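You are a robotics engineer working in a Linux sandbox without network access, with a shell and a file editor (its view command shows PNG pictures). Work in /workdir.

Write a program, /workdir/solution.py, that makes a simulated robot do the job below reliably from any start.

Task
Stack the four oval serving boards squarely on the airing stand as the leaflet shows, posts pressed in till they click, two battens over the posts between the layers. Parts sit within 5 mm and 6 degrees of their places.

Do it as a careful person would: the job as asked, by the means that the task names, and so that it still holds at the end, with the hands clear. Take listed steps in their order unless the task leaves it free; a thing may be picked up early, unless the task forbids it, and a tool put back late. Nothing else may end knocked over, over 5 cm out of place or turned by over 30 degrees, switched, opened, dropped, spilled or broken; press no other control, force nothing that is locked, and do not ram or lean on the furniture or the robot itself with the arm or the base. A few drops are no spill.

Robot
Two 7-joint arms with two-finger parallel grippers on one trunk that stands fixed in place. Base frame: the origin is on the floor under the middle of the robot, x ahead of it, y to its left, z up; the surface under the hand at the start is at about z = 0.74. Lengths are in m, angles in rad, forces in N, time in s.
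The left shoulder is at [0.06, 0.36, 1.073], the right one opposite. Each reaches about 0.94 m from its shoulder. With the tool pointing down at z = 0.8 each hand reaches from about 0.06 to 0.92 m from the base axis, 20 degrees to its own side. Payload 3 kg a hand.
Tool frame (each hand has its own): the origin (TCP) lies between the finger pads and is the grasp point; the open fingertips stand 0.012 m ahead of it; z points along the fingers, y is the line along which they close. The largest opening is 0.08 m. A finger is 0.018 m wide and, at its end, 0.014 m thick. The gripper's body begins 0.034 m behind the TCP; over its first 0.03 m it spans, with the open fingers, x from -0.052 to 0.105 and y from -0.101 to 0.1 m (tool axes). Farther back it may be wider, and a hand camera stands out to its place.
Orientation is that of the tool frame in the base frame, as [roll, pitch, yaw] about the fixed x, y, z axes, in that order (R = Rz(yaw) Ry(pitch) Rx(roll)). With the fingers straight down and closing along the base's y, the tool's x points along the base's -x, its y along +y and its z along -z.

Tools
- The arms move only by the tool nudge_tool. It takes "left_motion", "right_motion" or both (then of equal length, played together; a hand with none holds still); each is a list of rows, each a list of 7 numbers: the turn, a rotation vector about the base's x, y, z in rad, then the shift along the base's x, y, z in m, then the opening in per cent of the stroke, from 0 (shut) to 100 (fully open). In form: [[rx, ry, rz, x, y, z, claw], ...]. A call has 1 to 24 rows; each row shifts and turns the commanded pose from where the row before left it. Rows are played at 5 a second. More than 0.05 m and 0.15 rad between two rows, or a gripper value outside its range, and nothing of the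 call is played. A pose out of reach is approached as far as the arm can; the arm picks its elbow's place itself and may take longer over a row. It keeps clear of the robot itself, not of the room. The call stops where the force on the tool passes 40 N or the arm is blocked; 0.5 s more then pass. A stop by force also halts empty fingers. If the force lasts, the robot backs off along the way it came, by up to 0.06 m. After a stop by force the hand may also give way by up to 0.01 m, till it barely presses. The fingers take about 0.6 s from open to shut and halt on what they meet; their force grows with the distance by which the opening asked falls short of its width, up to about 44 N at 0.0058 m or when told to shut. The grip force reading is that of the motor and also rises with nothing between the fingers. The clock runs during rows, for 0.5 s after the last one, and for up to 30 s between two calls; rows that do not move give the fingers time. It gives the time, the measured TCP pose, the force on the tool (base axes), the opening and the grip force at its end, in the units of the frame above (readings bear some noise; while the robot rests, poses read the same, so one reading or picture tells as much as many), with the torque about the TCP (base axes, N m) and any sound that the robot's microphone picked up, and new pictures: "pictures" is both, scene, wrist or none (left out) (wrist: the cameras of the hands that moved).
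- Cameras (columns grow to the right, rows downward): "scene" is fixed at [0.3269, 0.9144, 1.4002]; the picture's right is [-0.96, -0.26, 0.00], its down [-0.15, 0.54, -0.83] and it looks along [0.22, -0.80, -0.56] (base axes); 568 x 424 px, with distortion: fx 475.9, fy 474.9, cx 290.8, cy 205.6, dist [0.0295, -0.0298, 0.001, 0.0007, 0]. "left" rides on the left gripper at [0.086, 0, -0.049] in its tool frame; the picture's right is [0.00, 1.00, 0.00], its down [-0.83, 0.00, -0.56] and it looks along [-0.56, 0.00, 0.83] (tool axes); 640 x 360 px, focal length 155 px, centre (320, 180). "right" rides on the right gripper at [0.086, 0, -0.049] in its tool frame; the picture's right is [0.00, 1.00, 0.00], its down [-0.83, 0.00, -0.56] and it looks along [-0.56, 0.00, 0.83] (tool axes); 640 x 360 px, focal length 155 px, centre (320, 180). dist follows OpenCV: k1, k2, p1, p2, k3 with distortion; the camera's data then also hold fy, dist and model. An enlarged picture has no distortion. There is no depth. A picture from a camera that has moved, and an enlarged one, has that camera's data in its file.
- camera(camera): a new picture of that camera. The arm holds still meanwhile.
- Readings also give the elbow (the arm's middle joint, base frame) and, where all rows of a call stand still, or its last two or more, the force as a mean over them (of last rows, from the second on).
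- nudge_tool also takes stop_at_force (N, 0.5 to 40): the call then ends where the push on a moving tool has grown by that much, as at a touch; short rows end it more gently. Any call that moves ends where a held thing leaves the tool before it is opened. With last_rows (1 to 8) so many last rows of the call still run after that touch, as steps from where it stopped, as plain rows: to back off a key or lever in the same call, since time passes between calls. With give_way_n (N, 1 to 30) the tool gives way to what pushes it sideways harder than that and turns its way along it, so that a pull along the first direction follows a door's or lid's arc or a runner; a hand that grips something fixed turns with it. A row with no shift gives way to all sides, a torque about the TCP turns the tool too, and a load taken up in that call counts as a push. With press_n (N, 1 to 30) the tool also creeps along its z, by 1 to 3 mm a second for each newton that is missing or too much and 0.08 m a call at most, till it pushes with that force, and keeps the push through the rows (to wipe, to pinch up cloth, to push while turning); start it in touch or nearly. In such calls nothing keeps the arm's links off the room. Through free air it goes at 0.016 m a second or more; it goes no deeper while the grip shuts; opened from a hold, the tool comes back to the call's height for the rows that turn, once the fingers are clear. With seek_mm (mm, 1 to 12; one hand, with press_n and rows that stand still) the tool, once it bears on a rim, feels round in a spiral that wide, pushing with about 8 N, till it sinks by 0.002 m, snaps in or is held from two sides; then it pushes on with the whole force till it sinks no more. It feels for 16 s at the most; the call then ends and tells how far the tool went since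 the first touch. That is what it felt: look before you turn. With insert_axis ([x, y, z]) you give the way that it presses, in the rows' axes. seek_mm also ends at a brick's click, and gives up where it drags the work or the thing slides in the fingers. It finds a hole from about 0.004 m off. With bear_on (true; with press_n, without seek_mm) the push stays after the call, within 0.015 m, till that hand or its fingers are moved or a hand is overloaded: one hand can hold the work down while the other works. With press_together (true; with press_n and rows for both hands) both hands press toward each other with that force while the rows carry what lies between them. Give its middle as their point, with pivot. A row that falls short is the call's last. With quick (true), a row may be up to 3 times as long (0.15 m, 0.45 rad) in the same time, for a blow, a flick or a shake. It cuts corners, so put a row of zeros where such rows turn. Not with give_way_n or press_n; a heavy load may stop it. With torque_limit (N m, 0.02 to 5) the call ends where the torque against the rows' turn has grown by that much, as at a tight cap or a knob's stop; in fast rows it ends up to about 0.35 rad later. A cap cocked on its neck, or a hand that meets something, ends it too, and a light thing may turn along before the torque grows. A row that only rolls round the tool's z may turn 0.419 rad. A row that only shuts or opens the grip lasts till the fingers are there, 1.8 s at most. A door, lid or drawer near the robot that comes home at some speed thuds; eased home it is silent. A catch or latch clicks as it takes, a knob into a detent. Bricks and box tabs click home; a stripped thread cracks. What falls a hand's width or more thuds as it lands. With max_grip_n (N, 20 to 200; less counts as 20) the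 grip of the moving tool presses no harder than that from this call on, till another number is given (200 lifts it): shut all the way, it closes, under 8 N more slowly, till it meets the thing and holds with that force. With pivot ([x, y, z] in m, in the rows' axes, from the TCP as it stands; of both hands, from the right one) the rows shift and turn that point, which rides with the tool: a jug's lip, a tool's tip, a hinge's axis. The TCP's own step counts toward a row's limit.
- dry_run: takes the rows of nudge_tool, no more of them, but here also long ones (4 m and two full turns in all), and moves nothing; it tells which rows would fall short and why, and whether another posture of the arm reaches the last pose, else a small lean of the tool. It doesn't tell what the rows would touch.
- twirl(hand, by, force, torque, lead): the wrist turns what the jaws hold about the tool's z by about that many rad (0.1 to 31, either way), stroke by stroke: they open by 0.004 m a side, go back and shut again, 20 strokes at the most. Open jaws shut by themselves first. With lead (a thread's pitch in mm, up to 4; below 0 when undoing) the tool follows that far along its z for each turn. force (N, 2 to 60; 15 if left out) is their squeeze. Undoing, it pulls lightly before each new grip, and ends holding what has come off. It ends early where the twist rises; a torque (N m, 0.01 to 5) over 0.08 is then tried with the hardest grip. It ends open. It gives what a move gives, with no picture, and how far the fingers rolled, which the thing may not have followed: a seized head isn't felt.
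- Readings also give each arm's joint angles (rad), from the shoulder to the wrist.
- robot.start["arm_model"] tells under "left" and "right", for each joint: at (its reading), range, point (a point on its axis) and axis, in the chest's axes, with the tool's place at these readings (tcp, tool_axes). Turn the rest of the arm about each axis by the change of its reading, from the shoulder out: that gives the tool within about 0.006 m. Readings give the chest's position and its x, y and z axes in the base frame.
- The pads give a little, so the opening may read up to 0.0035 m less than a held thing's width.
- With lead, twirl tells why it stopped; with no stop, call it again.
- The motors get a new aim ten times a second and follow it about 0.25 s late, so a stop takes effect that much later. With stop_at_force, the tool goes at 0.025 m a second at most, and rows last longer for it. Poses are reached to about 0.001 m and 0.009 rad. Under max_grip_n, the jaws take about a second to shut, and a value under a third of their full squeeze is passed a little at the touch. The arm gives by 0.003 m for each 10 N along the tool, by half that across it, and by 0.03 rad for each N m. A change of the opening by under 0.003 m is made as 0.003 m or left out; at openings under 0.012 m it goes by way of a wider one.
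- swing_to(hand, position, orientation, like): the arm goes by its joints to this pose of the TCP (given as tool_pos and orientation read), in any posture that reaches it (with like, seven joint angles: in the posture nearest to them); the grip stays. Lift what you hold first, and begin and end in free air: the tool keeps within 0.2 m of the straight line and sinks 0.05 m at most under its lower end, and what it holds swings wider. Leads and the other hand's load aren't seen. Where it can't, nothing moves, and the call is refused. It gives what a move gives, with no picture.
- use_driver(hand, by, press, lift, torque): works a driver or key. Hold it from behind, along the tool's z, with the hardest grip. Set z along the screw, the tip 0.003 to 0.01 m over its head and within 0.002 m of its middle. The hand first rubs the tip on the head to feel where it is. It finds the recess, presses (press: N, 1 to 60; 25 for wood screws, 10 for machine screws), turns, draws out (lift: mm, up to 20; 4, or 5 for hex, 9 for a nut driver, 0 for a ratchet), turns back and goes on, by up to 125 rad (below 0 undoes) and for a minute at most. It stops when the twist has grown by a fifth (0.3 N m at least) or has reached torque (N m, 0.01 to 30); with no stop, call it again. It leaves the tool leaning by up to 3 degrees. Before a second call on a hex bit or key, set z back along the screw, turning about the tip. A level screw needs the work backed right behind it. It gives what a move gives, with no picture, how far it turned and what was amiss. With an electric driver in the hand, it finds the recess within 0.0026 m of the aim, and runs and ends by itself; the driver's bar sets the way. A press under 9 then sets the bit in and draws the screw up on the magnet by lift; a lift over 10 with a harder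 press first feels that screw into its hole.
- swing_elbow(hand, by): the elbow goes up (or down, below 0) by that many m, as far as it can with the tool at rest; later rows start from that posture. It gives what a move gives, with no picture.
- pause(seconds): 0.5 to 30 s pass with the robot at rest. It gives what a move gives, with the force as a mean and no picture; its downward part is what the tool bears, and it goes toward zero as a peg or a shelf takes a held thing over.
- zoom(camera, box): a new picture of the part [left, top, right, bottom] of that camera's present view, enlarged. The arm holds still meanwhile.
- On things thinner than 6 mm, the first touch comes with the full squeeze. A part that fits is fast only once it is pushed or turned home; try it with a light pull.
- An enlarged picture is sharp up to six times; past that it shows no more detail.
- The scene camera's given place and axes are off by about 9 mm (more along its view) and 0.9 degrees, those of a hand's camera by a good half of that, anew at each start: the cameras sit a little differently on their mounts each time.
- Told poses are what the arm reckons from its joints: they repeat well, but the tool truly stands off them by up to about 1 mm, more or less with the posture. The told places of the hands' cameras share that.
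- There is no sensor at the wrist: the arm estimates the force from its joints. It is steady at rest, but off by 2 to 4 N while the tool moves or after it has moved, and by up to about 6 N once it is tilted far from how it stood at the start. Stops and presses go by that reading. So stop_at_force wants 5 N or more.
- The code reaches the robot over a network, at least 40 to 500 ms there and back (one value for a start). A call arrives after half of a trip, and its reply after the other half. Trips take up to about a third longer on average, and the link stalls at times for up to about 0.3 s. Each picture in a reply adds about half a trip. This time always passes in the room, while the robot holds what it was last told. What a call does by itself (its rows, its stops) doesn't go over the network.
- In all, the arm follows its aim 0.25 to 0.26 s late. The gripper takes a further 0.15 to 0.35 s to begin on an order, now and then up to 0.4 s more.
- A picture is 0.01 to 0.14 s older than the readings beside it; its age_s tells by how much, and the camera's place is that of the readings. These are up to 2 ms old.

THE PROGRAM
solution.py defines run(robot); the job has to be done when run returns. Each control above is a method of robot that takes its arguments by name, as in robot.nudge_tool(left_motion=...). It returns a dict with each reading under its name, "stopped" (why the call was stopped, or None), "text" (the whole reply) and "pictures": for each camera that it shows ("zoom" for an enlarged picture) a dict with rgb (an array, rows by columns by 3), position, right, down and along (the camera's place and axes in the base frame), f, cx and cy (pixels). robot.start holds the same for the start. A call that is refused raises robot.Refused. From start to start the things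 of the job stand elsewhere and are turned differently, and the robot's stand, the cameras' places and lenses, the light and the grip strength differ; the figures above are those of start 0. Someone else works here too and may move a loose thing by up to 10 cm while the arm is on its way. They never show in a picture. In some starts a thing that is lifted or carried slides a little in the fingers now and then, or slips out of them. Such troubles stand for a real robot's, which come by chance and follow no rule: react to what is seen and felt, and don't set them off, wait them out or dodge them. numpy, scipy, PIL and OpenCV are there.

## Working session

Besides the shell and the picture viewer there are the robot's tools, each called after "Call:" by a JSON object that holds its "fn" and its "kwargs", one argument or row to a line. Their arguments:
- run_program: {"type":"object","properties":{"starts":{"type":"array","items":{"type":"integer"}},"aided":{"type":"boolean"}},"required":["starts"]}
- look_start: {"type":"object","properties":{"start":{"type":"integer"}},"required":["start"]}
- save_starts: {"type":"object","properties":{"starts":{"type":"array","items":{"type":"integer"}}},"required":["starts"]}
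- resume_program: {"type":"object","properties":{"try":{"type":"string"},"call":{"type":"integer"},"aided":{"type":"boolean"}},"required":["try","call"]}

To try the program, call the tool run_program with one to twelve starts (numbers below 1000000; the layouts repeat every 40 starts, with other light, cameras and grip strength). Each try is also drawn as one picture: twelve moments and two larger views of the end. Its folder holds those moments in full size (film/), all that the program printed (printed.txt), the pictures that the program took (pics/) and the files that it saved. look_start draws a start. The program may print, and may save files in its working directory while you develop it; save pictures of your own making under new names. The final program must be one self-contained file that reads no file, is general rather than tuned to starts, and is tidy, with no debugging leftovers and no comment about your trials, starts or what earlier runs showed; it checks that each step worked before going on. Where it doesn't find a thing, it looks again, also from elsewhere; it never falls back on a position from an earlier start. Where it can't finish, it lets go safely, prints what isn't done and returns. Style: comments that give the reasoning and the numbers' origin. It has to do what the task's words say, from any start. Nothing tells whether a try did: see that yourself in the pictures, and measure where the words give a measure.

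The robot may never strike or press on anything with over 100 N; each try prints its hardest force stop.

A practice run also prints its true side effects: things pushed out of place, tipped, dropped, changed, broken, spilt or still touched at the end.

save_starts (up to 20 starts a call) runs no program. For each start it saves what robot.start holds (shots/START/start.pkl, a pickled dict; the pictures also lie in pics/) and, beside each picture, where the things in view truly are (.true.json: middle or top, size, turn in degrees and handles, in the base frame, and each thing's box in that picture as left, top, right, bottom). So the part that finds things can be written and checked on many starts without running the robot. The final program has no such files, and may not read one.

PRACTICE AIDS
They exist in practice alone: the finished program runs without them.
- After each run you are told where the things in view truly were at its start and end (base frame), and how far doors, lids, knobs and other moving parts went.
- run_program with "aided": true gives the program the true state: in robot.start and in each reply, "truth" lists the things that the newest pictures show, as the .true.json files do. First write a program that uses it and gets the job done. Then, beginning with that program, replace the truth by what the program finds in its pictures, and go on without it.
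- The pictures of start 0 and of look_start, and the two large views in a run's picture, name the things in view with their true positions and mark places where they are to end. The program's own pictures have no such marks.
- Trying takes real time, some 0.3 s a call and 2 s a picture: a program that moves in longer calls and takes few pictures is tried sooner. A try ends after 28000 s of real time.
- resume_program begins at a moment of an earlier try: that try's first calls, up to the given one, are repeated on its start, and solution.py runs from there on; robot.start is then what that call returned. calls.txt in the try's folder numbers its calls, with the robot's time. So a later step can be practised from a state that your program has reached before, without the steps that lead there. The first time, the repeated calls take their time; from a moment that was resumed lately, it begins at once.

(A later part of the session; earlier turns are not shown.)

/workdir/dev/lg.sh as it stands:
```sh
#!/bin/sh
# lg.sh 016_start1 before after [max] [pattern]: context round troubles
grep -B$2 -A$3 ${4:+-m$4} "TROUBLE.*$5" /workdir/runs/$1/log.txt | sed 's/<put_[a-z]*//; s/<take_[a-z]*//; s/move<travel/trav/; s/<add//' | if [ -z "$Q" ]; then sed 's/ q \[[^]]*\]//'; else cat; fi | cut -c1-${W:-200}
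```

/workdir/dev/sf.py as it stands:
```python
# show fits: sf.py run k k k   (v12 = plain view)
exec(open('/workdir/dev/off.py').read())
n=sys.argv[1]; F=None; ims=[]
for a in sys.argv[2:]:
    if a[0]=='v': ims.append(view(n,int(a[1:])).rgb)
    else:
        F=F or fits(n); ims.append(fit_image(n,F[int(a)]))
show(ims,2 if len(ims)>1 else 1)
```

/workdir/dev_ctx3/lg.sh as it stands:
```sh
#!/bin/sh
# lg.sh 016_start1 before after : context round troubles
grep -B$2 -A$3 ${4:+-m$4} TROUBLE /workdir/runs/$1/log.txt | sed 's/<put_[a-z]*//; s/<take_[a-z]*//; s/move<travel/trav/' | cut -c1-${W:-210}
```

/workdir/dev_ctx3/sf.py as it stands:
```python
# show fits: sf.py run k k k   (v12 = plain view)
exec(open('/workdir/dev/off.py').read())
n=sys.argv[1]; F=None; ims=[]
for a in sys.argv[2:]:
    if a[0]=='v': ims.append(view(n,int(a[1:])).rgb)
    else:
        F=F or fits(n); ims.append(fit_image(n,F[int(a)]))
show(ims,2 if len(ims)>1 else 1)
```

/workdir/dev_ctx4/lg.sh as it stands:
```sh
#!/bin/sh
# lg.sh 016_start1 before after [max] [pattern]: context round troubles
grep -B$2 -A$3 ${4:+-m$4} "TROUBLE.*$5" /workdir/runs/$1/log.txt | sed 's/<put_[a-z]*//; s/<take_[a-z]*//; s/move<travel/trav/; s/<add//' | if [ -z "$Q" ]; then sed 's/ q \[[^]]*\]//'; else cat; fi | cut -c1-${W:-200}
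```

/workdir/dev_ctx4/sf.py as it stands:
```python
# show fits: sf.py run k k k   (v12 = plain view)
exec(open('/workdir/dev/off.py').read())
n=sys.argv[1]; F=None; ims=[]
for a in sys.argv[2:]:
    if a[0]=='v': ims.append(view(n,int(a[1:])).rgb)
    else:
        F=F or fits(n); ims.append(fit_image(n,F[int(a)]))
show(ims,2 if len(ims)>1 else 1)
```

Call:
{"fn": "run_program", "kwargs": {
  "starts": [3,5,6,7,9,11,12,13,15,28,33,2]
}}

```text
start 3: the program ran to its end; ended at 1025 s after 507 calls; force stops 0; side effects: none; picture: runs/021_start3/film.png
truly, at the start (base frame, m): airing stand middle [0.599, 0.087, 0.761], turned -85.0 degrees; oval serving board middle [0.682, 0.503, 0.832], turned -87.0 degrees; spacer batten middle [0.394, -0.149, 0.75], turned -157.0 degrees; spacer batten middle [0.561, -0.163, 0.75], turned -178.0 degrees; oval serving board middle [0.74, 0.506, 0.832], turned -87.0 degrees; spacer batten middle [0.619, -0.19, 0.75], turned 176.0 degrees; spacer batten middle [0.675, -0.219, 0.75], turned -180.0 degrees; oval serving board middle [0.798, 0.509, 0.832], turned -87.0 degrees; spacer batten middle [0.734, -0.236, 0.75], turned -4.0 degrees; spacer batten middle [0.79, -0.196, 0.75], turned 178.0 degrees; oval serving board middle [0.856, 0.511, 0.832], turned -87.0 degrees; corner post middle [0.778, 0.225, 0.826], turned 86.0 degrees; corner post middle [0.774, 0.175, 0.826], turned 86.0 degrees; corner post middle [0.771, 0.125, 0.826], turned 86.0 degrees; corner post middle [0.768, 0.075, 0.826], turned 86.0 degrees; glass tube middle [0.595, -0.405, 0.818], turned 90.0 degrees
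truly, at the end (base frame, m): airing stand middle [0.599, 0.088, 0.761], turned -85.0 degrees; oval serving board middle [0.601, 0.088, 0.791], turned 94.0 degrees; spacer batten middle [0.591, 0.173, 0.81], turned -85.0 degrees; spacer batten middle [0.608, 0.004, 0.81], turned -85.0 degrees; oval serving board middle [0.6, 0.089, 0.829], turned 94.0 degrees; spacer batten middle [0.592, 0.173, 0.848], turned 95.0 degrees; spacer batten middle [0.608, 0.004, 0.848], turned 95.0 degrees; oval serving board middle [0.6, 0.088, 0.867], turned 94.0 degrees; spacer batten middle [0.59, 0.173, 0.886], turned 95.0 degrees; spacer batten middle [0.606, 0.004, 0.886], turned -85.0 degrees; oval serving board middle [0.599, 0.089, 0.905], turned 96.0 degrees; corner post middle [0.505, 0.164, 0.847], turned 76.0 degrees; corner post middle [0.521, -0.005, 0.847], turned 67.0 degrees; corner post middle [0.677, 0.18, 0.847], turned 89.0 degrees; corner post middle [0.693, 0.011, 0.847], turned 77.0 degrees; glass tube middle [0.595, -0.405, 0.818], turned 90.0 degrees
batten 5: a batten is no longer where it was
board 4: a board has slid in the fingers
board 4: a board has slid in the fingers

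start 5: the program ran to its end; ended at 199 s after 122 calls; force stops 0; side effects: bs post3 is still touched; picture: runs/021_start5/film.png
truly, at the start (base frame, m): airing stand middle [0.582, 0.153, 0.761], turned -80.0 degrees; oval serving board middle [0.664, 0.46, 0.832], turned -93.0 degrees; spacer batten middle [0.429, -0.174, 0.75], turned -170.0 degrees; spacer batten middle [0.545, -0.214, 0.75], turned -179.0 degrees; oval serving board middle [0.722, 0.457, 0.832], turned -93.0 degrees; spacer batten middle [0.607, -0.152, 0.75], turned 175.0 degrees; spacer batten middle [0.681, -0.106, 0.75], turned 177.0 degrees; oval serving board middle [0.779, 0.455, 0.832], turned -93.0 degrees; spacer batten middle [0.751, -0.166, 0.75], turned -178.0 degrees; spacer batten middle [0.796, -0.17, 0.75], turned -180.0 degrees; oval serving board middle [0.837, 0.452, 0.832], turned -93.0 degrees; corner post middle [0.788, 0.173, 0.826], turned 87.0 degrees; corner post middle [0.785, 0.123, 0.826], turned 87.0 degrees; corner post middle [0.783, 0.073, 0.826], turned 87.0 degrees; corner post middle [0.781, 0.023, 0.826], turned 87.0 degrees; glass tube middle [0.595, -0.405, 0.818], turned 90.0 degrees
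truly, at the end (base frame, m): airing stand middle [0.582, 0.153, 0.761], turned -80.0 degrees; oval serving board middle [0.664, 0.46, 0.832], turned -93.0 degrees; spacer batten middle [0.429, -0.174, 0.75], turned -170.0 degrees; spacer batten middle [0.545, -0.214, 0.75], turned -179.0 degrees; oval serving board middle [0.722, 0.457, 0.832], turned -93.0 degrees; spacer batten middle [0.607, -0.152, 0.75], turned 175.0 degrees; spacer batten middle [0.681, -0.106, 0.75], turned 177.0 degrees; oval serving board middle [0.779, 0.455, 0.832], turned -93.0 degrees; spacer batten middle [0.751, -0.166, 0.75], turned -178.0 degrees; spacer batten middle [0.796, -0.17, 0.75], turned -180.0 degrees; oval serving board middle [0.837, 0.452, 0.832], turned -93.0 degrees; corner post middle [0.481, 0.221, 0.847], turned 87.0 degrees; corner post middle [0.512, 0.054, 0.847], turned 71.0 degrees; corner post middle [0.651, 0.252, 0.847], turned 95.0 degrees; corner post middle [0.783, 0.035, 1.004], turned 85.0 degrees; board stack leaflet middle [0.933, -0.103, 0.873], turned -90.0 degrees
post 4: the left arm was stopped on its way
post 4: the left arm was stopped on its way
post 4: the left arm was stopped on its way
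post 4: the left arm was stopped on its way
post 4: the left arm was stopped on its way
post 4: the left arm was stopped on its way
Not done: post 4, finding the battens, board 1, squaring board 1, batten 1, seating batten 1, batten 2, seating batten 2, board 2, squaring board 2, batten 3, seating batten 3, batten 4, seating batten 4, board 3, squaring board 3, batten 5, seating batten 5, batten 6, seating batten 6, board 4, squaring board 4
clearing the hands: the left arm was stopped on its way
clearing the hands: the left arm was stopped on its way
clearing the hands: the left arm was stopped on its way
clearing the hands: the left arm was stopped on its way
clearing the hands: the left arm was stopped on its way
clearing the hands: the left arm was stopped on its way

start 6: the program ran to its end; ended at 891 s after 484 calls; force stops 0; side effects: none; picture: runs/021_start6/film.png
truly, at the start (base frame, m): airing stand middle [0.611, 0.168, 0.761], turned -85.0 degrees; oval serving board middle [0.499, 0.507, 0.832], turned -103.0 degrees; spacer batten middle [0.441, -0.122, 0.75], turned 165.0 degrees; spacer batten middle [0.524, -0.119, 0.75], turned 7.0 degrees; oval serving board middle [0.556, 0.493, 0.832], turned -103.0 degrees; spacer batten middle [0.615, -0.135, 0.75], turned -167.0 degrees; spacer batten middle [0.681, -0.158, 0.75], turned 180.0 degrees; oval serving board middle [0.612, 0.48, 0.832], turned -103.0 degrees; spacer batten middle [0.746, -0.2, 0.75], turned -177.0 degrees; spacer batten middle [0.802, -0.158, 0.75], turned 179.0 degrees; oval serving board middle [0.669, 0.466, 0.832], turned -103.0 degrees; corner post middle [0.786, 0.245, 0.826], turned 90.0 degrees; corner post middle [0.786, 0.195,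 0.826], turned 90.0 degrees; corner post middle [0.786, 0.145, 0.826], turned 90.0 degrees; corner post middle [0.785, 0.095, 0.826], turned 90.0 degrees; board holder middle [0.583, 0.487, 0.777], turned -103.0 degrees
truly, at the end (base frame, m): airing stand middle [0.612, 0.169, 0.761], turned -86.0 degrees; oval serving board middle [0.613, 0.168, 0.791], turned 95.0 degrees; spacer batten middle [0.606, 0.254, 0.81], turned 94.0 degrees; spacer batten middle [0.618, 0.084, 0.81], turned -86.0 degrees; oval serving board middle [0.613, 0.169, 0.829], turned 95.0 degrees; spacer batten middle [0.606, 0.253, 0.848], turned 94.0 degrees; spacer batten middle [0.619, 0.084, 0.848], turned 94.0 degrees; oval serving board middle [0.614, 0.167, 0.867], turned 95.0 degrees; spacer batten middle [0.607, 0.253, 0.886], turned -86.0 degrees; spacer batten middle [0.619, 0.084, 0.886], turned 94.0 degrees; oval serving board middle [0.613, 0.169, 0.905], turned 94.0 degrees; corner post middle [0.52, 0.247, 0.847], turned 87.0 degrees; corner post middle [0.532, 0.078, 0.847], turned 74.0 degrees; corner post middle [0.692, 0.26, 0.847], turned 96.0 degrees; corner post middle [0.705, 0.09, 0.847], turned 86.0 degrees; glass tube middle [0.595, -0.405, 0.818], turned 90.0 degrees
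board 1: a board does not go down between the posts
batten 2: the right arm was stopped on its way

start 7: the program ran to its end; ended at 1028 s after 464 calls; force stops 0; side effects: none; picture: runs/021_start7/film.png
truly, at the start (base frame, m): airing stand middle [0.62, 0.054, 0.761], turned -95.0 degrees; oval serving board middle [0.49, 0.452, 0.832], turned -96.0 degrees; spacer batten middle [0.415, -0.201, 0.75], turned -160.0 degrees; spacer batten middle [0.522, -0.255, 0.75], turned -168.0 degrees; oval serving board middle [0.548, 0.446, 0.832], turned -96.0 degrees; spacer batten middle [0.615, -0.252, 0.75], turned 179.0 degrees; spacer batten middle [0.672, -0.207, 0.75], turned 180.0 degrees; oval serving board middle [0.606, 0.44, 0.832], turned -96.0 degrees; spacer batten middle [0.727, -0.279, 0.75], turned 7.0 degrees; spacer batten middle [0.798, -0.232, 0.75], turned 175.0 degrees; oval serving board middle [0.663, 0.434, 0.832], turned -96.0 degrees; corner post middle [0.79, 0.136, 0.826], turned 88.0 degrees; corner post middle [0.788, 0.086, 0.826], turned 88.0 degrees; corner post middle [0.787, 0.036, 0.826], turned 88.0 degrees; corner post middle [0.786, -0.014, 0.826], turned 88.0 degrees; glass tube middle [0.595, -0.455, 0.818], turned 90.0 degrees
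truly, at the end (base frame, m): airing stand middle [0.62, 0.054, 0.761], turned -95.0 degrees; oval serving board middle [0.62, 0.054, 0.791], turned 84.0 degrees; spacer batten middle [0.627, 0.14, 0.81], turned -95.0 degrees; spacer batten middle [0.613, -0.031, 0.81], turned -95.0 degrees; oval serving board middle [0.621, 0.054, 0.829], turned 84.0 degrees; spacer batten middle [0.628, 0.14, 0.848], turned 85.0 degrees; spacer batten middle [0.612, -0.03, 0.848], turned -95.0 degrees; oval serving board middle [0.621, 0.053, 0.867], turned 85.0 degrees; spacer batten middle [0.628, 0.138, 0.886], turned 85.0 degrees; spacer batten middle [0.613, -0.031, 0.886], turned -95.0 degrees; oval serving board middle [0.62, 0.052, 0.905], turned 84.0 degrees; corner post middle [0.541, 0.147, 0.847], turned 81.0 degrees; corner post middle [0.526, -0.023, 0.847], turned 67.0 degrees; corner post middle [0.714, 0.131, 0.847], turned 91.0 degrees; corner post middle [0.699, -0.038, 0.847], turned 82.0 degrees; glass tube middle [0.595, -0.455, 0.818], turned 90.0 degrees
finding the stand: the left camera sees too few holes to be calibrated on

start 9: the program ran to its end; ended at 767 s after 434 calls; force stops 0; side effects: none; picture: runs/021_start9/film.png
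truly, at the start (base frame, m): airing stand middle [0.607, 0.133, 0.761], turned -93.0 degrees; oval serving board middle [0.465, 0.459, 0.832], turned -86.0 degrees; spacer batten middle [0.457, -0.098, 0.75], turned 175.0 degrees; spacer batten middle [0.531, -0.167, 0.75], turned 170.0 degrees; oval serving board middle [0.523, 0.463, 0.832], turned -86.0 degrees; spacer batten middle [0.625, -0.201, 0.75], turned 179.0 degrees; spacer batten middle [0.692, -0.105, 0.75], turned -178.0 degrees; oval serving board middle [0.581, 0.467, 0.832], turned -86.0 degrees; spacer batten middle [0.747, -0.179, 0.75], turned -180.0 degrees; spacer batten middle [0.793, -0.115, 0.75], turned 2.0 degrees; oval serving board middle [0.638, 0.47, 0.832], turned -86.0 degrees; corner post middle [0.766, 0.231, 0.826], turned 95.0 degrees; corner post middle [0.771, 0.181, 0.826], turned 95.0 degrees; corner post middle [0.775, 0.132, 0.826], turned 95.0 degrees; corner post middle [0.779, 0.082, 0.826], turned 95.0 degrees; glass tube middle [0.595, -0.405, 0.818], turned 90.0 degrees
truly, at the end (base frame, m): airing stand middle [0.607, 0.134, 0.761], turned -93.0 degrees; oval serving board middle [0.606, 0.133, 0.791], turned 86.0 degrees; spacer batten middle [0.612, 0.218, 0.81], turned -94.0 degrees; spacer batten middle [0.602, 0.049, 0.81], turned 87.0 degrees; oval serving board middle [0.607, 0.132, 0.829], turned 86.0 degrees; spacer batten middle [0.612, 0.219, 0.848], turned -94.0 degrees; spacer batten middle [0.601, 0.049, 0.848], turned 86.0 degrees; oval serving board middle [0.606, 0.135, 0.867], turned 85.0 degrees; spacer batten middle [0.612, 0.219, 0.886], turned -94.0 degrees; spacer batten middle [0.602, 0.049, 0.886], turned 86.0 degrees; oval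 serving board middle [0.606, 0.132, 0.905], turned 86.0 degrees; corner post middle [0.525, 0.224, 0.847], turned 88.0 degrees; corner post middle [0.515, 0.054, 0.847], turned 71.0 degrees; corner post middle [0.698, 0.214, 0.847], turned 98.0 degrees; corner post middle [0.688, 0.044, 0.847], turned 87.0 degrees; glass tube middle [0.595, -0.405, 0.818], turned 90.0 degrees

start 11: the program ran to its end; ended at 294 s after 172 calls; force stops 0; side effects: none; picture: runs/021_start11/film.png
truly, at the start (base frame, m): airing stand middle [0.641, 0.127, 0.761], turned -94.0 degrees; oval serving board middle [0.56, 0.47, 0.832], turned -104.0 degrees; spacer batten middle [0.527, -0.113, 0.75], turned 176.0 degrees; spacer batten middle [0.601, -0.182, 0.75], turned -180.0 degrees; oval serving board middle [0.616, 0.456, 0.832], turned -104.0 degrees; spacer batten middle [0.676, -0.153, 0.75], turned -172.0 degrees; spacer batten middle [0.732, -0.17, 0.75], turned 180.0 degrees; oval serving board middle [0.672, 0.442, 0.832], turned -104.0 degrees; spacer batten middle [0.788, -0.141, 0.75], turned -176.0 degrees; spacer batten middle [0.839, -0.164, 0.75], turned 180.0 degrees; oval serving board middle [0.729, 0.428, 0.832], turned -104.0 degrees; corner post middle [0.837, 0.203, 0.826], turned 87.0 degrees; corner post middle [0.834, 0.153, 0.826], turned 87.0 degrees; corner post middle [0.832, 0.103, 0.826], turned 87.0 degrees; corner post middle [0.83, 0.053, 0.826], turned 87.0 degrees; glass tube middle [0.645, -0.405, 0.818], turned 90.0 degrees
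truly, at the end (base frame, m): airing stand middle [0.641, 0.126, 0.761], turned -93.0 degrees; oval serving board middle [0.56, 0.47, 0.832], turned -104.0 degrees; spacer batten middle [0.527, -0.113, 0.75], turned 176.0 degrees; spacer batten middle [0.601, -0.182, 0.75], turned -180.0 degrees; oval serving board middle [0.616, 0.456, 0.832], turned -104.0 degrees; spacer batten middle [0.676, -0.153, 0.75], turned -172.0 degrees; spacer batten middle [0.732, -0.17, 0.75], turned 180.0 degrees; oval serving board middle [0.672, 0.442, 0.832], turned -104.0 degrees; spacer batten middle [0.788, -0.141, 0.75], turned -176.0 degrees; spacer batten middle [0.839, -0.164, 0.75], turned 180.0 degrees; oval serving board middle [0.729, 0.428, 0.832], turned -104.0 degrees; corner post middle [0.833, 0.173, 0.83], turned 105.0 degrees; corner post middle [0.838, 0.146, 0.827], turned 87.0 degrees; corner post middle [0.56, 0.216, 0.847], turned 89.0 degrees; corner post middle [0.55, 0.046, 0.847], turned 72.0 degrees; glass tube middle [0.645, -0.405, 0.818], turned 90.0 degrees
post 1: the left arm was stopped on its way
post 3: no post was found
post 3: no post was found
post 3: no post was found
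post 3: no post was found
post 3: no post was found
post 3: no post was found
Not done: post 3, post 4, finding the battens, board 1, squaring board 1, batten 1, seating batten 1, batten 2, seating batten 2, board 2, squaring board 2, batten 3, seating batten 3, batten 4, seating batten 4, board 3, squaring board 3, batten 5, seating batten 5, batten 6, seating batten 6, board 4, squaring board 4

start 12: the program ran to its end; ended at 936 s after 451 calls; force stops 0; side effects: none; picture: runs/021_start12/film.png
truly, at the start (base frame, m): airing stand middle [0.593, 0.101, 0.761], turned -111.0 degrees; oval serving board middle [0.644, 0.496, 0.832], turned -91.0 degrees; spacer batten middle [0.393, -0.154, 0.75], turned 165.0 degrees; spacer batten middle [0.532, -0.201, 0.75], turned -174.0 degrees; oval serving board middle [0.702, 0.495, 0.832], turned -91.0 degrees; spacer batten middle [0.622, -0.19, 0.75], turned 173.0 degrees; spacer batten middle [0.693, -0.173, 0.75], turned -180.0 degrees; oval serving board middle [0.76, 0.494, 0.832], turned -91.0 degrees; spacer batten middle [0.739, -0.17, 0.75], turned -180.0 degrees; spacer batten middle [0.783, -0.158, 0.75], turned 180.0 degrees; oval serving board middle [0.818, 0.493, 0.832], turned -91.0 degrees; corner post middle [0.777, 0.19, 0.826], turned 90.0 degrees; corner post middle [0.776, 0.14, 0.826], turned 90.0 degrees; corner post middle [0.776, 0.09, 0.826], turned 90.0 degrees; corner post middle [0.776, 0.04, 0.826], turned 90.0 degrees; glass tube middle [0.595, -0.405, 0.818], turned 90.0 degrees
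truly, at the end (base frame, m): airing stand middle [0.593, 0.101, 0.761], turned -110.0 degrees; oval serving board middle [0.592, 0.102, 0.791], turned 70.0 degrees; spacer batten middle [0.622, 0.18, 0.81], turned -110.0 degrees; spacer batten middle [0.564, 0.022, 0.81], turned 70.0 degrees; oval serving board middle [0.592, 0.101, 0.829], turned 70.0 degrees; spacer batten middle [0.622, 0.182, 0.848], turned -110.0 degrees; spacer batten middle [0.563, 0.022, 0.848], turned -110.0 degrees; oval serving board middle [0.593, 0.1, 0.867], turned 69.0 degrees; spacer batten middle [0.624, 0.181, 0.886], turned 69.0 degrees; spacer batten middle [0.564, 0.021, 0.886], turned -110.0 degrees; oval serving board middle [0.593, 0.101, 0.905], turned 70.0 degrees; corner post middle [0.541, 0.211, 0.847], turned 88.0 degrees; corner post middle [0.482, 0.052, 0.847], turned 69.0 degrees; corner post middle [0.703, 0.15, 0.847], turned 89.0 degrees; corner post middle [0.644, -0.009, 0.847], turned 80.0 degrees; glass tube middle [0.595, -0.405, 0.818], turned 90.0 degrees
batten 1: a batten is no longer where it was

start 13: the program ran to its end; ended at 834 s after 401 calls; force stops 0; side effects: none; picture: runs/021_start13/film.png
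truly, at the start (base frame, m): airing stand middle [0.654, 0.051, 0.761], turned -88.0 degrees; oval serving board middle [0.57, 0.396, 0.832], turned -92.0 degrees; spacer batten middle [0.535, -0.283, 0.75], turned 157.0 degrees; spacer batten middle [0.631, -0.202, 0.75], turned -179.0 degrees; oval serving board middle [0.628, 0.394, 0.832], turned -92.0 degrees; spacer batten middle [0.686, -0.295, 0.75], turned -180.0 degrees; spacer batten middle [0.732, -0.27, 0.75], turned 180.0 degrees; oval serving board middle [0.686, 0.392, 0.832], turned -92.0 degrees; spacer batten middle [0.777, -0.231, 0.75], turned 177.0 degrees; spacer batten middle [0.843, -0.259, 0.75], turned -174.0 degrees; oval serving board middle [0.744, 0.39, 0.832], turned -92.0 degrees; corner post middle [0.813, 0.15, 0.826], turned 90.0 degrees; corner post middle [0.813, 0.1, 0.826], turned 90.0 degrees; corner post middle [0.812, 0.05, 0.826], turned 90.0 degrees; corner post middle [0.812, 0.0, 0.826], turned 90.0 degrees; board holder middle [0.656, 0.393, 0.777], turned -92.0 degrees
truly, at the end (base frame, m): airing stand middle [0.654, 0.052, 0.761], turned -88.0 degrees; oval serving board middle [0.653, 0.052, 0.791], turned 93.0 degrees; spacer batten middle [0.65, 0.137, 0.81], turned -87.0 degrees; spacer batten middle [0.658, -0.033, 0.81], turned 92.0 degrees; oval serving board middle [0.654, 0.051, 0.829], turned 94.0 degrees; spacer batten middle [0.65, 0.137, 0.848], turned 93.0 degrees; spacer batten middle [0.658, -0.033, 0.848], turned 93.0 degrees; oval serving board middle [0.654, 0.052, 0.867], turned 93.0 degrees; spacer batten middle [0.65, 0.137, 0.886], turned 93.0 degrees; spacer batten middle [0.658, -0.033, 0.886], turned 92.0 degrees; oval serving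 board middle [0.654, 0.053, 0.905], turned 93.0 degrees; corner post middle [0.564, 0.133, 0.847], turned 81.0 degrees; corner post middle [0.571, -0.037, 0.847], turned 68.0 degrees; corner post middle [0.737, 0.14, 0.847], turned 92.0 degrees; corner post middle [0.744, -0.03, 0.847], turned 84.0 degrees; glass tube middle [0.645, -0.505, 0.818], turned 90.0 degrees

start 15: the program ran to its end; ended at 738 s after 425 calls; force stops 0; side effects: none; picture: runs/021_start15/film.png
truly, at the start (base frame, m): airing stand middle [0.585, 0.097, 0.761], turned -65.0 degrees; oval serving board middle [0.507, 0.453, 0.832], turned -95.0 degrees; spacer batten middle [0.506, -0.268, 0.75], turned 174.0 degrees; spacer batten middle [0.564, -0.2, 0.75], turned 179.0 degrees; oval serving board middle [0.565, 0.448, 0.832], turned -95.0 degrees; spacer batten middle [0.627, -0.215, 0.75], turned 176.0 degrees; spacer batten middle [0.687, -0.246, 0.75], turned -176.0 degrees; oval serving board middle [0.622, 0.442, 0.832], turned -95.0 degrees; spacer batten middle [0.74, -0.208, 0.75], turned -179.0 degrees; spacer batten middle [0.79, -0.155, 0.75], turned 1.0 degrees; oval serving board middle [0.68, 0.437, 0.832], turned -95.0 degrees; corner post middle [0.772, 0.162, 0.826], turned 91.0 degrees; corner post middle [0.773, 0.112, 0.826], turned 91.0 degrees; corner post middle [0.774, 0.062, 0.826], turned 91.0 degrees; corner post middle [0.774, 0.012, 0.826], turned 91.0 degrees; glass tube middle [0.595, -0.455, 0.818], turned 90.0 degrees
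truly, at the end (base frame, m): airing stand middle [0.585, 0.097, 0.761], turned -65.0 degrees; oval serving board middle [0.586, 0.099, 0.791], turned 115.0 degrees; spacer batten middle [0.55, 0.175, 0.81], turned 115.0 degrees; spacer batten middle [0.622, 0.021, 0.81], turned 115.0 degrees; oval serving board middle [0.585, 0.099, 0.829], turned 115.0 degrees; spacer batten middle [0.549, 0.175, 0.848], turned 115.0 degrees; spacer batten middle [0.622, 0.022, 0.848], turned 115.0 degrees; oval serving board middle [0.586, 0.099, 0.867], turned 115.0 degrees; spacer batten middle [0.55, 0.175, 0.886], turned 115.0 degrees; spacer batten middle [0.622, 0.022, 0.886], turned -65.0 degrees; oval serving board middle [0.587, 0.099, 0.905], turned 115.0 degrees; corner post middle [0.471, 0.138, 0.847], turned 76.0 degrees; corner post middle [0.543, -0.016, 0.847], turned 70.0 degrees; corner post middle [0.627, 0.211, 0.847], turned 98.0 degrees; corner post middle [0.7, 0.057, 0.847], turned 72.0 degrees; glass tube middle [0.595, -0.455, 0.818], turned 90.0 degrees
post 4: the left arm was stopped on its way

start 28: the program ran to its end; ended at 872 s after 467 calls; force stops 0; side effects: none; picture: runs/021_start28/film.png
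truly, at the start (base frame, m): airing stand middle [0.631, 0.148, 0.761], turned -162.0 degrees; oval serving board middle [0.564, 0.587, 0.832], turned -108.0 degrees; spacer batten middle [0.435, -0.085, 0.75], turned 169.0 degrees; spacer batten middle [0.595, -0.139, 0.75], turned 173.0 degrees; oval serving board middle [0.619, 0.568, 0.832], turned -108.0 degrees; spacer batten middle [0.677, -0.109, 0.75], turned -179.0 degrees; spacer batten middle [0.732, -0.12, 0.75], turned 180.0 degrees; oval serving board middle [0.674, 0.55, 0.832], turned -108.0 degrees; spacer batten middle [0.796, -0.17, 0.75], turned 178.0 degrees; spacer batten middle [0.844, -0.102, 0.75], turned -178.0 degrees; oval serving board middle [0.729, 0.531, 0.832], turned -108.0 degrees; corner post middle [0.856, 0.363, 0.826], turned 83.0 degrees; corner post middle [0.85, 0.313, 0.826], turned 83.0 degrees; corner post middle [0.844, 0.263, 0.826], turned 83.0 degrees; corner post middle [0.838, 0.214, 0.826], turned 83.0 degrees; glass tube middle [0.645, -0.355, 0.818], turned 90.0 degrees
truly, at the end (base frame, m): airing stand middle [0.631, 0.148, 0.761], turned -162.0 degrees; oval serving board middle [0.63, 0.149, 0.791], turned -163.0 degrees; spacer batten middle [0.551, 0.122, 0.81], turned -162.0 degrees; spacer batten middle [0.712, 0.174, 0.81], turned -162.0 degrees; oval serving board middle [0.631, 0.147, 0.829], turned -164.0 degrees; spacer batten middle [0.55, 0.122, 0.848], turned -162.0 degrees; spacer batten middle [0.712, 0.176, 0.848], turned -162.0 degrees; oval serving board middle [0.63, 0.149, 0.867], turned -164.0 degrees; spacer batten middle [0.55, 0.122, 0.886], turned -162.0 degrees; spacer batten middle [0.712, 0.174, 0.886], turned 18.0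 degrees; oval serving board middle [0.63, 0.149, 0.905], turned -163.0 degrees; corner post middle [0.578, 0.039, 0.847], turned 50.0 degrees; corner post middle [0.739, 0.093, 0.847], turned 64.0 degrees; corner post middle [0.523, 0.204, 0.847], turned 71.0 degrees; corner post middle [0.685, 0.257, 0.847], turned 85.0 degrees; brass knob middle [0.564, -0.385, 0.752], turned 90.0 degrees

start 33: the program ran to its end; ended at 889 s after 494 calls; force stops 0; side effects: none; picture: runs/021_start33/film.png
truly, at the start (base frame, m): airing stand middle [0.659, 0.2, 0.761], turned -100.0 degrees; oval serving board middle [0.592, 0.552, 0.832], turned -79.0 degrees; spacer batten middle [0.52, -0.097, 0.75], turned -178.0 degrees; spacer batten middle [0.577, -0.068, 0.75], turned 179.0 degrees; oval serving board middle [0.649, 0.563, 0.832], turned -79.0 degrees; spacer batten middle [0.639, -0.071, 0.75], turned 174.0 degrees; spacer batten middle [0.726, -0.058, 0.75], turned 172.0 degrees; oval serving board middle [0.705, 0.575, 0.832], turned -79.0 degrees; spacer batten middle [0.791, -0.065, 0.75], turned 179.0 degrees; spacer batten middle [0.846, -0.07, 0.75], turned -180.0 degrees; oval serving board middle [0.762, 0.586, 0.832], turned -79.0 degrees; corner post middle [0.831, 0.254, 0.826], turned 90.0 degrees; corner post middle [0.832, 0.204, 0.826], turned 90.0 degrees; corner post middle [0.832, 0.154, 0.826], turned 90.0 degrees; corner post middle [0.832, 0.104, 0.826], turned 90.0 degrees; glass tube middle [0.645, -0.305, 0.818], turned 90.0 degrees
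truly, at the end (base frame, m): airing stand middle [0.659, 0.2, 0.761], turned -99.0 degrees; oval serving board middle [0.658, 0.198, 0.791], turned 80.0 degrees; spacer batten middle [0.672, 0.283, 0.81], turned 81.0 degrees; spacer batten middle [0.645, 0.116, 0.81], turned -99.0 degrees; oval serving board middle [0.659, 0.198, 0.829], turned 79.0 degrees; spacer batten middle [0.672, 0.283, 0.848], turned 81.0 degrees; spacer batten middle [0.646, 0.116, 0.848], turned 81.0 degrees; oval serving board middle [0.66, 0.199, 0.867], turned 80.0 degrees; spacer batten middle [0.673, 0.283, 0.886], turned -99.0 degrees; spacer batten middle [0.645, 0.116, 0.886], turned -99.0 degrees; oval serving board middle [0.659, 0.198, 0.905], turned 80.0 degrees; corner post middle [0.588, 0.298, 0.847], turned 94.0 degrees; corner post middle [0.56, 0.13, 0.847], turned 80.0 degrees; corner post middle [0.758, 0.27, 0.847], turned 98.0 degrees; corner post middle [0.731, 0.102, 0.847], turned 85.0 degrees; tube rail middle [0.579, -0.57, 0.747], turned -89.0 degrees

start 2: the program ran to its end; ended at 816 s after 467 calls; force stops 0; side effects: none; picture: runs/021_start2/film.png
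truly, at the start (base frame, m): airing stand middle [0.589, 0.163, 0.761], turned -106.0 degrees; oval serving board middle [0.661, 0.466, 0.832], turned -70.0 degrees; spacer batten middle [0.453, -0.148, 0.75], turned 154.0 degrees; spacer batten middle [0.564, -0.126, 0.75], turned -177.0 degrees; oval serving board middle [0.716, 0.487, 0.832], turned -70.0 degrees; spacer batten middle [0.624, -0.11, 0.75], turned -178.0 degrees; spacer batten middle [0.68, -0.136, 0.75], turned -177.0 degrees; oval serving board middle [0.77, 0.507, 0.832], turned -70.0 degrees; spacer batten middle [0.731, -0.154, 0.75], turned 180.0 degrees; spacer batten middle [0.782, -0.163, 0.75], turned 179.0 degrees; oval serving board middle [0.825, 0.527, 0.832], turned -70.0 degrees; corner post middle [0.779, 0.229, 0.826], turned 91.0 degrees; corner post middle [0.78, 0.179, 0.826], turned 91.0 degrees; corner post middle [0.781, 0.129, 0.826], turned 91.0 degrees; corner post middle [0.781, 0.079, 0.826], turned 91.0 degrees; glass tube middle [0.595, -0.355, 0.818], turned 90.0 degrees
truly, at the end (base frame, m): airing stand middle [0.588, 0.164, 0.761], turned -106.0 degrees; oval serving board middle [0.589, 0.165, 0.791], turned 75.0 degrees; spacer batten middle [0.611, 0.246, 0.81], turned 74.0 degrees; spacer batten middle [0.566, 0.083, 0.81], turned 74.0 degrees; oval serving board middle [0.588, 0.165, 0.829], turned 75.0 degrees; spacer batten middle [0.611, 0.247, 0.848], turned 74.0 degrees; spacer batten middle [0.566, 0.083, 0.848], turned 74.0 degrees; oval serving board middle [0.589, 0.164, 0.867], turned 76.0 degrees; spacer batten middle [0.611, 0.246, 0.886], turned 74.0 degrees; spacer batten middle [0.565, 0.083, 0.886], turned 74.0 degrees; oval serving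 board middle [0.588, 0.166, 0.905], turned 75.0 degrees; corner post middle [0.528, 0.27, 0.847], turned 93.0 degrees; corner post middle [0.481, 0.106, 0.847], turned 75.0 degrees; corner post middle [0.695, 0.222, 0.847], turned 93.0 degrees; corner post middle [0.648, 0.058, 0.847], turned 83.0 degrees; glass tube middle [0.595, -0.355, 0.818], turned 90.0 degrees
```

```bash
cd /workdir; Q=1 W=330 dev/lg.sh 021_start5 5 4 2; echo; W=230 dev/lg.sh 021_start11 6 14 1;  echo; W=250 dev/lg.sh 021_start15 4 8 1; echo;  W=250 dev/lg.sh 021_start6 4 1 2
```

```text
159.2 l 1 move<close_on p [0.7785, 0.0245, 0.9229] F [0.8, 0.1, -1.1] op 0.0304 q [2.8, -1.4, -1.8, 1.2, -1.4, 1.2, 0.5] 
162.5 l 12 feel<close_on 7 p [0.779, 0.025, 0.888] F [0.7, -1.1, 0.9] op 0.0304 q [2.9, -1.4, -1.8, 1.2, -1.5, 1.2, 0.5] 
164.2 l 2 grip<close_on p [0.779, 0.0251, 0.8879] F [0.8, -1.1, 0.9] op 0.0137 q [2.9, -1.4, -1.8, 1.2, -1.5, 1.2, 0.5] 
165.6 l 3 move p [0.7789, 0.0256, 0.9139] F [0.7, 0.2, -0.5] op 0.0137 q [2.8, -1.4, -1.8, 1.2, -1.4, 1.2, 0.5] 
167.1 l 8 trav p [0.7787, 0.0263, 1.0051] F [1.9, 0.4, 0.3] op 0.0137 q [2.9, -1.3, -1.6, 1.2, -1.5, 1.4, 0.5] ['left hand out of reach, approached as far as the arm can: row 3 (row 3: joint 1 at its end (1 is at the shoulder); short by 0.041 m and 0.0 rad)']
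TROUBLE the left arm was stopped on its way trav
168.4 l 2 grip<recover p [0.7789, 0.0264, 1.005] F [1.8, 0.4, 0.1] op 0.0137 q [2.9, -1.3, -1.6, 1.2, -1.5, 1.4, 0.5] 
169.4 l 6 trav p [0.7793, 0.0271, 1.0115] F [0.5, 0.5, -0.8] op 0.0137 q [2.9, -1.3, -1.6, 1.2, -1.4, 1.4, 0.5] ['left hand out of reach, approached as far as the arm can: row 1 (row 1: joint 1 at its end (1 is at the shoulder); short by 0.036 m and 0.0 rad)']
TROUBLE the left arm was stopped on its way trav
170.7 l 2 grip<recover p [0.7794, 0.0272, 1.0114] F [0.7, 0.5, -0.8] op 0.0137 q [2.9, -1.3, -1.6, 1.2, -1.4, 1.4, 0.5] 
171.8 l 6 trav p [0.7791, 0.0288, 1.0177] F [0.8, 0.5, -1.3] op 0.0137 q [2.9, -1.3, -1.6, 1.2, -1.4, 1.4, 0.5] ['left hand out of reach, approached as far as the arm can: row 1 (row 1: joint 1 at its end (1 is at the shoulder); short by 0.033 m and 0.0 rad)']
TROUBLE the left arm was stopped on its way trav
173.0 l 2 grip<recover p [0.7792, 0.0287, 1.0176] F [0.8, 0.4, -1.4] op 0.0137 q [2.9, -1.3, -1.6, 1.2, -1.4, 1.4, 0.5] 

   FIT 15 [11] fit_post share 0.87 d [ 0.6 -0.2  0. ] [0. 0. 0.] at [0.8378 0.2023 0.747 ] 0.0
43.0 l 1 move<close_on p [0.8375, 0.2036, 0.923] F [0.8, 0.1, -1.0] op 0.0302 
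46.3 l 12 feel<close_on 7 p [0.8379, 0.2035, 0.888] F [-0.6, -2.0, -0.6] op 0.0302 
47.7 l 2 grip<close_on p [0.8378, 0.2035, 0.8879] F [-0.7, -1.9, -0.5] op 0.0138 
49.2 l 3 move p [0.8373, 0.2031, 0.9144] F [0.4, -0.7, -1.5] op 0.0138 
50.7 l 12 trav p [0.8375, 0.2031, 1.0495] F [0.3, -0.2, -0.7] op 0.0 ['stopped in row 4 (left hand): the held thing left the tool; the commanded pose is now the measured one']
TROUBLE the left arm was stopped on its way trav
52.0 l 2 grip<recover p [0.8376, 0.2033, 1.0499] F [0.1, 0.7, -0.9] op 0.0 
53.3 l 2 move<rise<park p [0.8377, 0.2028, 1.0907] F [0.2, -0.4, -1.3] op 0.0 
56.7 l SWING park<recover p [0.3794, 0.4804, 1.1199] miss 0.7 op 0.0 
60.6 l 15 trav<look_for_posts p [0.7219, 0.0274, 1.0298] F [0.1, -0.7, -0.4] op 0.0 
   LOOK 12 left look_for_posts zoom 1.0
63.6 l 7 trav<look_for_posts p [0.7212, 0.2273, 1.0307] F [1.4, -0.7, 0.0] op 0.0 
   LOOK 13 left look_for_posts zoom 1.0
   FIT 16 [12, 13] fit_post<find_posts<look_for_posts share 0.70 d [0.9 0.8 0. ] [0. 0. 0.] at [0.8329 0.1028 0.747 ] 0.0
   FIT 17 [12, 13] fit_post<find_posts<look_for_posts share 0.75 d [2.1 0.6 0. ] [0. 0. 0.] at [0.8301 0.0526 0.747 ] 0.0
   FIT 18 [12, 13] fit_post<find_posts<look_for_posts share 0.21 d [ 1.3 -0.8  0. ] [0. 0. 0.] at [0.8373 0.1452 0.747 ] 0.0
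   FIT 19 [12, 13] fit_post<find_posts<look_for_posts share 0.22 d [-2.4  0.8  0. ] [0. 0. 0.] at [0.8996 0.0628 0.747 ] 0.0
   FIT 20 [12, 13] fit_post<find_posts<look_for_posts share 0.17 d [-2.1 -1.3  0. ] [0. 0. 0.] at [0.8559 0.1547 0.747 ] 0.0
   FIT 21 [12, 13] fit_post<find_posts<look_for_posts share 0.12 d [ 4.  -1.5  0. ] [0. 0. 0.] at [0.83   0.1665 0.747 ] 0.0
66.6 l 6 trav p [0.8329, 0.1018, 0.948] F [0.4, -0.5, -0.9] op 0.03 

128.3 l 12 feel<close_on 7 p [0.7729, 0.0122, 0.8875] F [-0.6, 0.8, 0.6] op 0.0298 
129.6 l 2 grip<close_on p [0.7731, 0.0121, 0.8875] F [-0.4, 0.8, 0.6] op 0.0139 
130.8 l 3 move p [0.7729, 0.0121, 0.9134] F [-1.9, 0.9, -1.1] op 0.0141 
131.8 l 7 trav p [0.7731, 0.013, 0.9793] F [-1.3, 0.0, -0.5] op 0.0 ['stopped in row 2 (left hand): the held thing left the tool; the commanded pose is now the measured one']
TROUBLE the left arm was stopped on its way trav
132.7 l 2 grip<recover p [0.7731, 0.0129, 0.9792] F [-1.2, -0.2, -0.7] op 0.0 
133.7 l 2 feel<recover 15 p [0.7733, 0.0131, 0.99] F [-0.1, 0.5, -0.8] op 0.0 
134.8 l 3 move<rise<park p [0.7731, 0.0131, 1.09] F [-1.4, 0.8, 0.0] op 0.0 
138.0 l SWING park<recover p [0.3793, 0.4804, 1.1202] miss 0.8 op 0.0 
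141.6 l 15 trav<look_for_posts p [0.6658, -0.0023, 1.0296] F [-1.1, 0.4, 0.0] op 0.0 
   LOOK 24 left look_for_posts zoom 1.0
143.8 l 7 trav<look_for_posts p [0.6659, 0.1979, 1.0302] F [-0.6, -0.8, -0.5] op 0.0 
   LOOK 25 left look_for_posts zoom 1.0

235.6 l 14 feel 7 p [0.5624, 0.192, 0.8818] F [1.8, -6.2, -0.5] op 0.018 ['stopped in row 3 (left hand): touch']
237.0 l 13 feel 7 p [0.5627, 0.1913, 0.877] F [0.2, -3.2, -2.8] op 0.0182 ['stopped in row 4 (left hand): touch']
238.1 l 12 feel 7 p [0.5624, 0.1908, 0.8748] F [2.0, -3.9, -3.4] op 0.018 ['stopped in row 3 (left hand): touch']
239.2 l 12 feel 7 p [0.5628, 0.1907, 0.874] F [0.6, -7.7, -1.5] op 0.018 ['stopped in row 2 (left hand): touch']
TROUBLE a board does not go down between the posts put_board
240.2 l 2 grip<recover p [0.563, 0.1907, 0.8744] F [0.7, -5.7, -1.6] op 0.018 
--
415.4 r 1 move<close_on<lift_batten p [0.5301, -0.1645, 0.7929] F [0.5, -0.2, 0.0] op 0.0401 
418.4 r 12 feel<close_on<lift_batten 7 p [0.5304, -0.1647, 0.7582] F [0.3, -0.2, 0.8] op 0.0401 
419.8 r 2 grip<close_on<lift_batten p [0.5304, -0.1647, 0.7582] F [0.4, -0.2, 0.8] op 0.0254 
421.5 r 8 move<lift_batten p [0.53, -0.1648, 0.8024] F [1.9, 0.4, -2.4] op 0.0 ['stopped in row 6 (right hand): the held thing left the tool; the commanded pose is now the measured one']
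TROUBLE the right arm was stopped on its way move<lift_batten
422.5 r 2 grip<recover p [0.5298, -0.1649, 0.8024] F [2.1, -0.2, -2.2] op 0.0 
```

```bash
cd /workdir; python3 dev/sf.py 21.11 v12 v13; ls runs/021_start11/film; python3 - <<'E'
from PIL import Image
import glob
a=Image.open('/tmp/a.png'); fs=sorted(glob.glob('/workdir/runs/021_start11/film/*'))
b=Image.open(fs[-1]); print(b.size)
m=Image.new('RGB',(1280,360+min(b.size[1],700))); m.paste(a,(0,0)); m.paste(b,(0,360)); m.save('/tmp/a.png')
E
```

```text
00_0s.png
01_18s.png
02_38s.png
03_61s.png
04_78s.png
05_97s.png
06_127s.png
07_151s.png
08_182s.png
09_218s.png
10_256s.png
11_294s.png
(640, 400)
```

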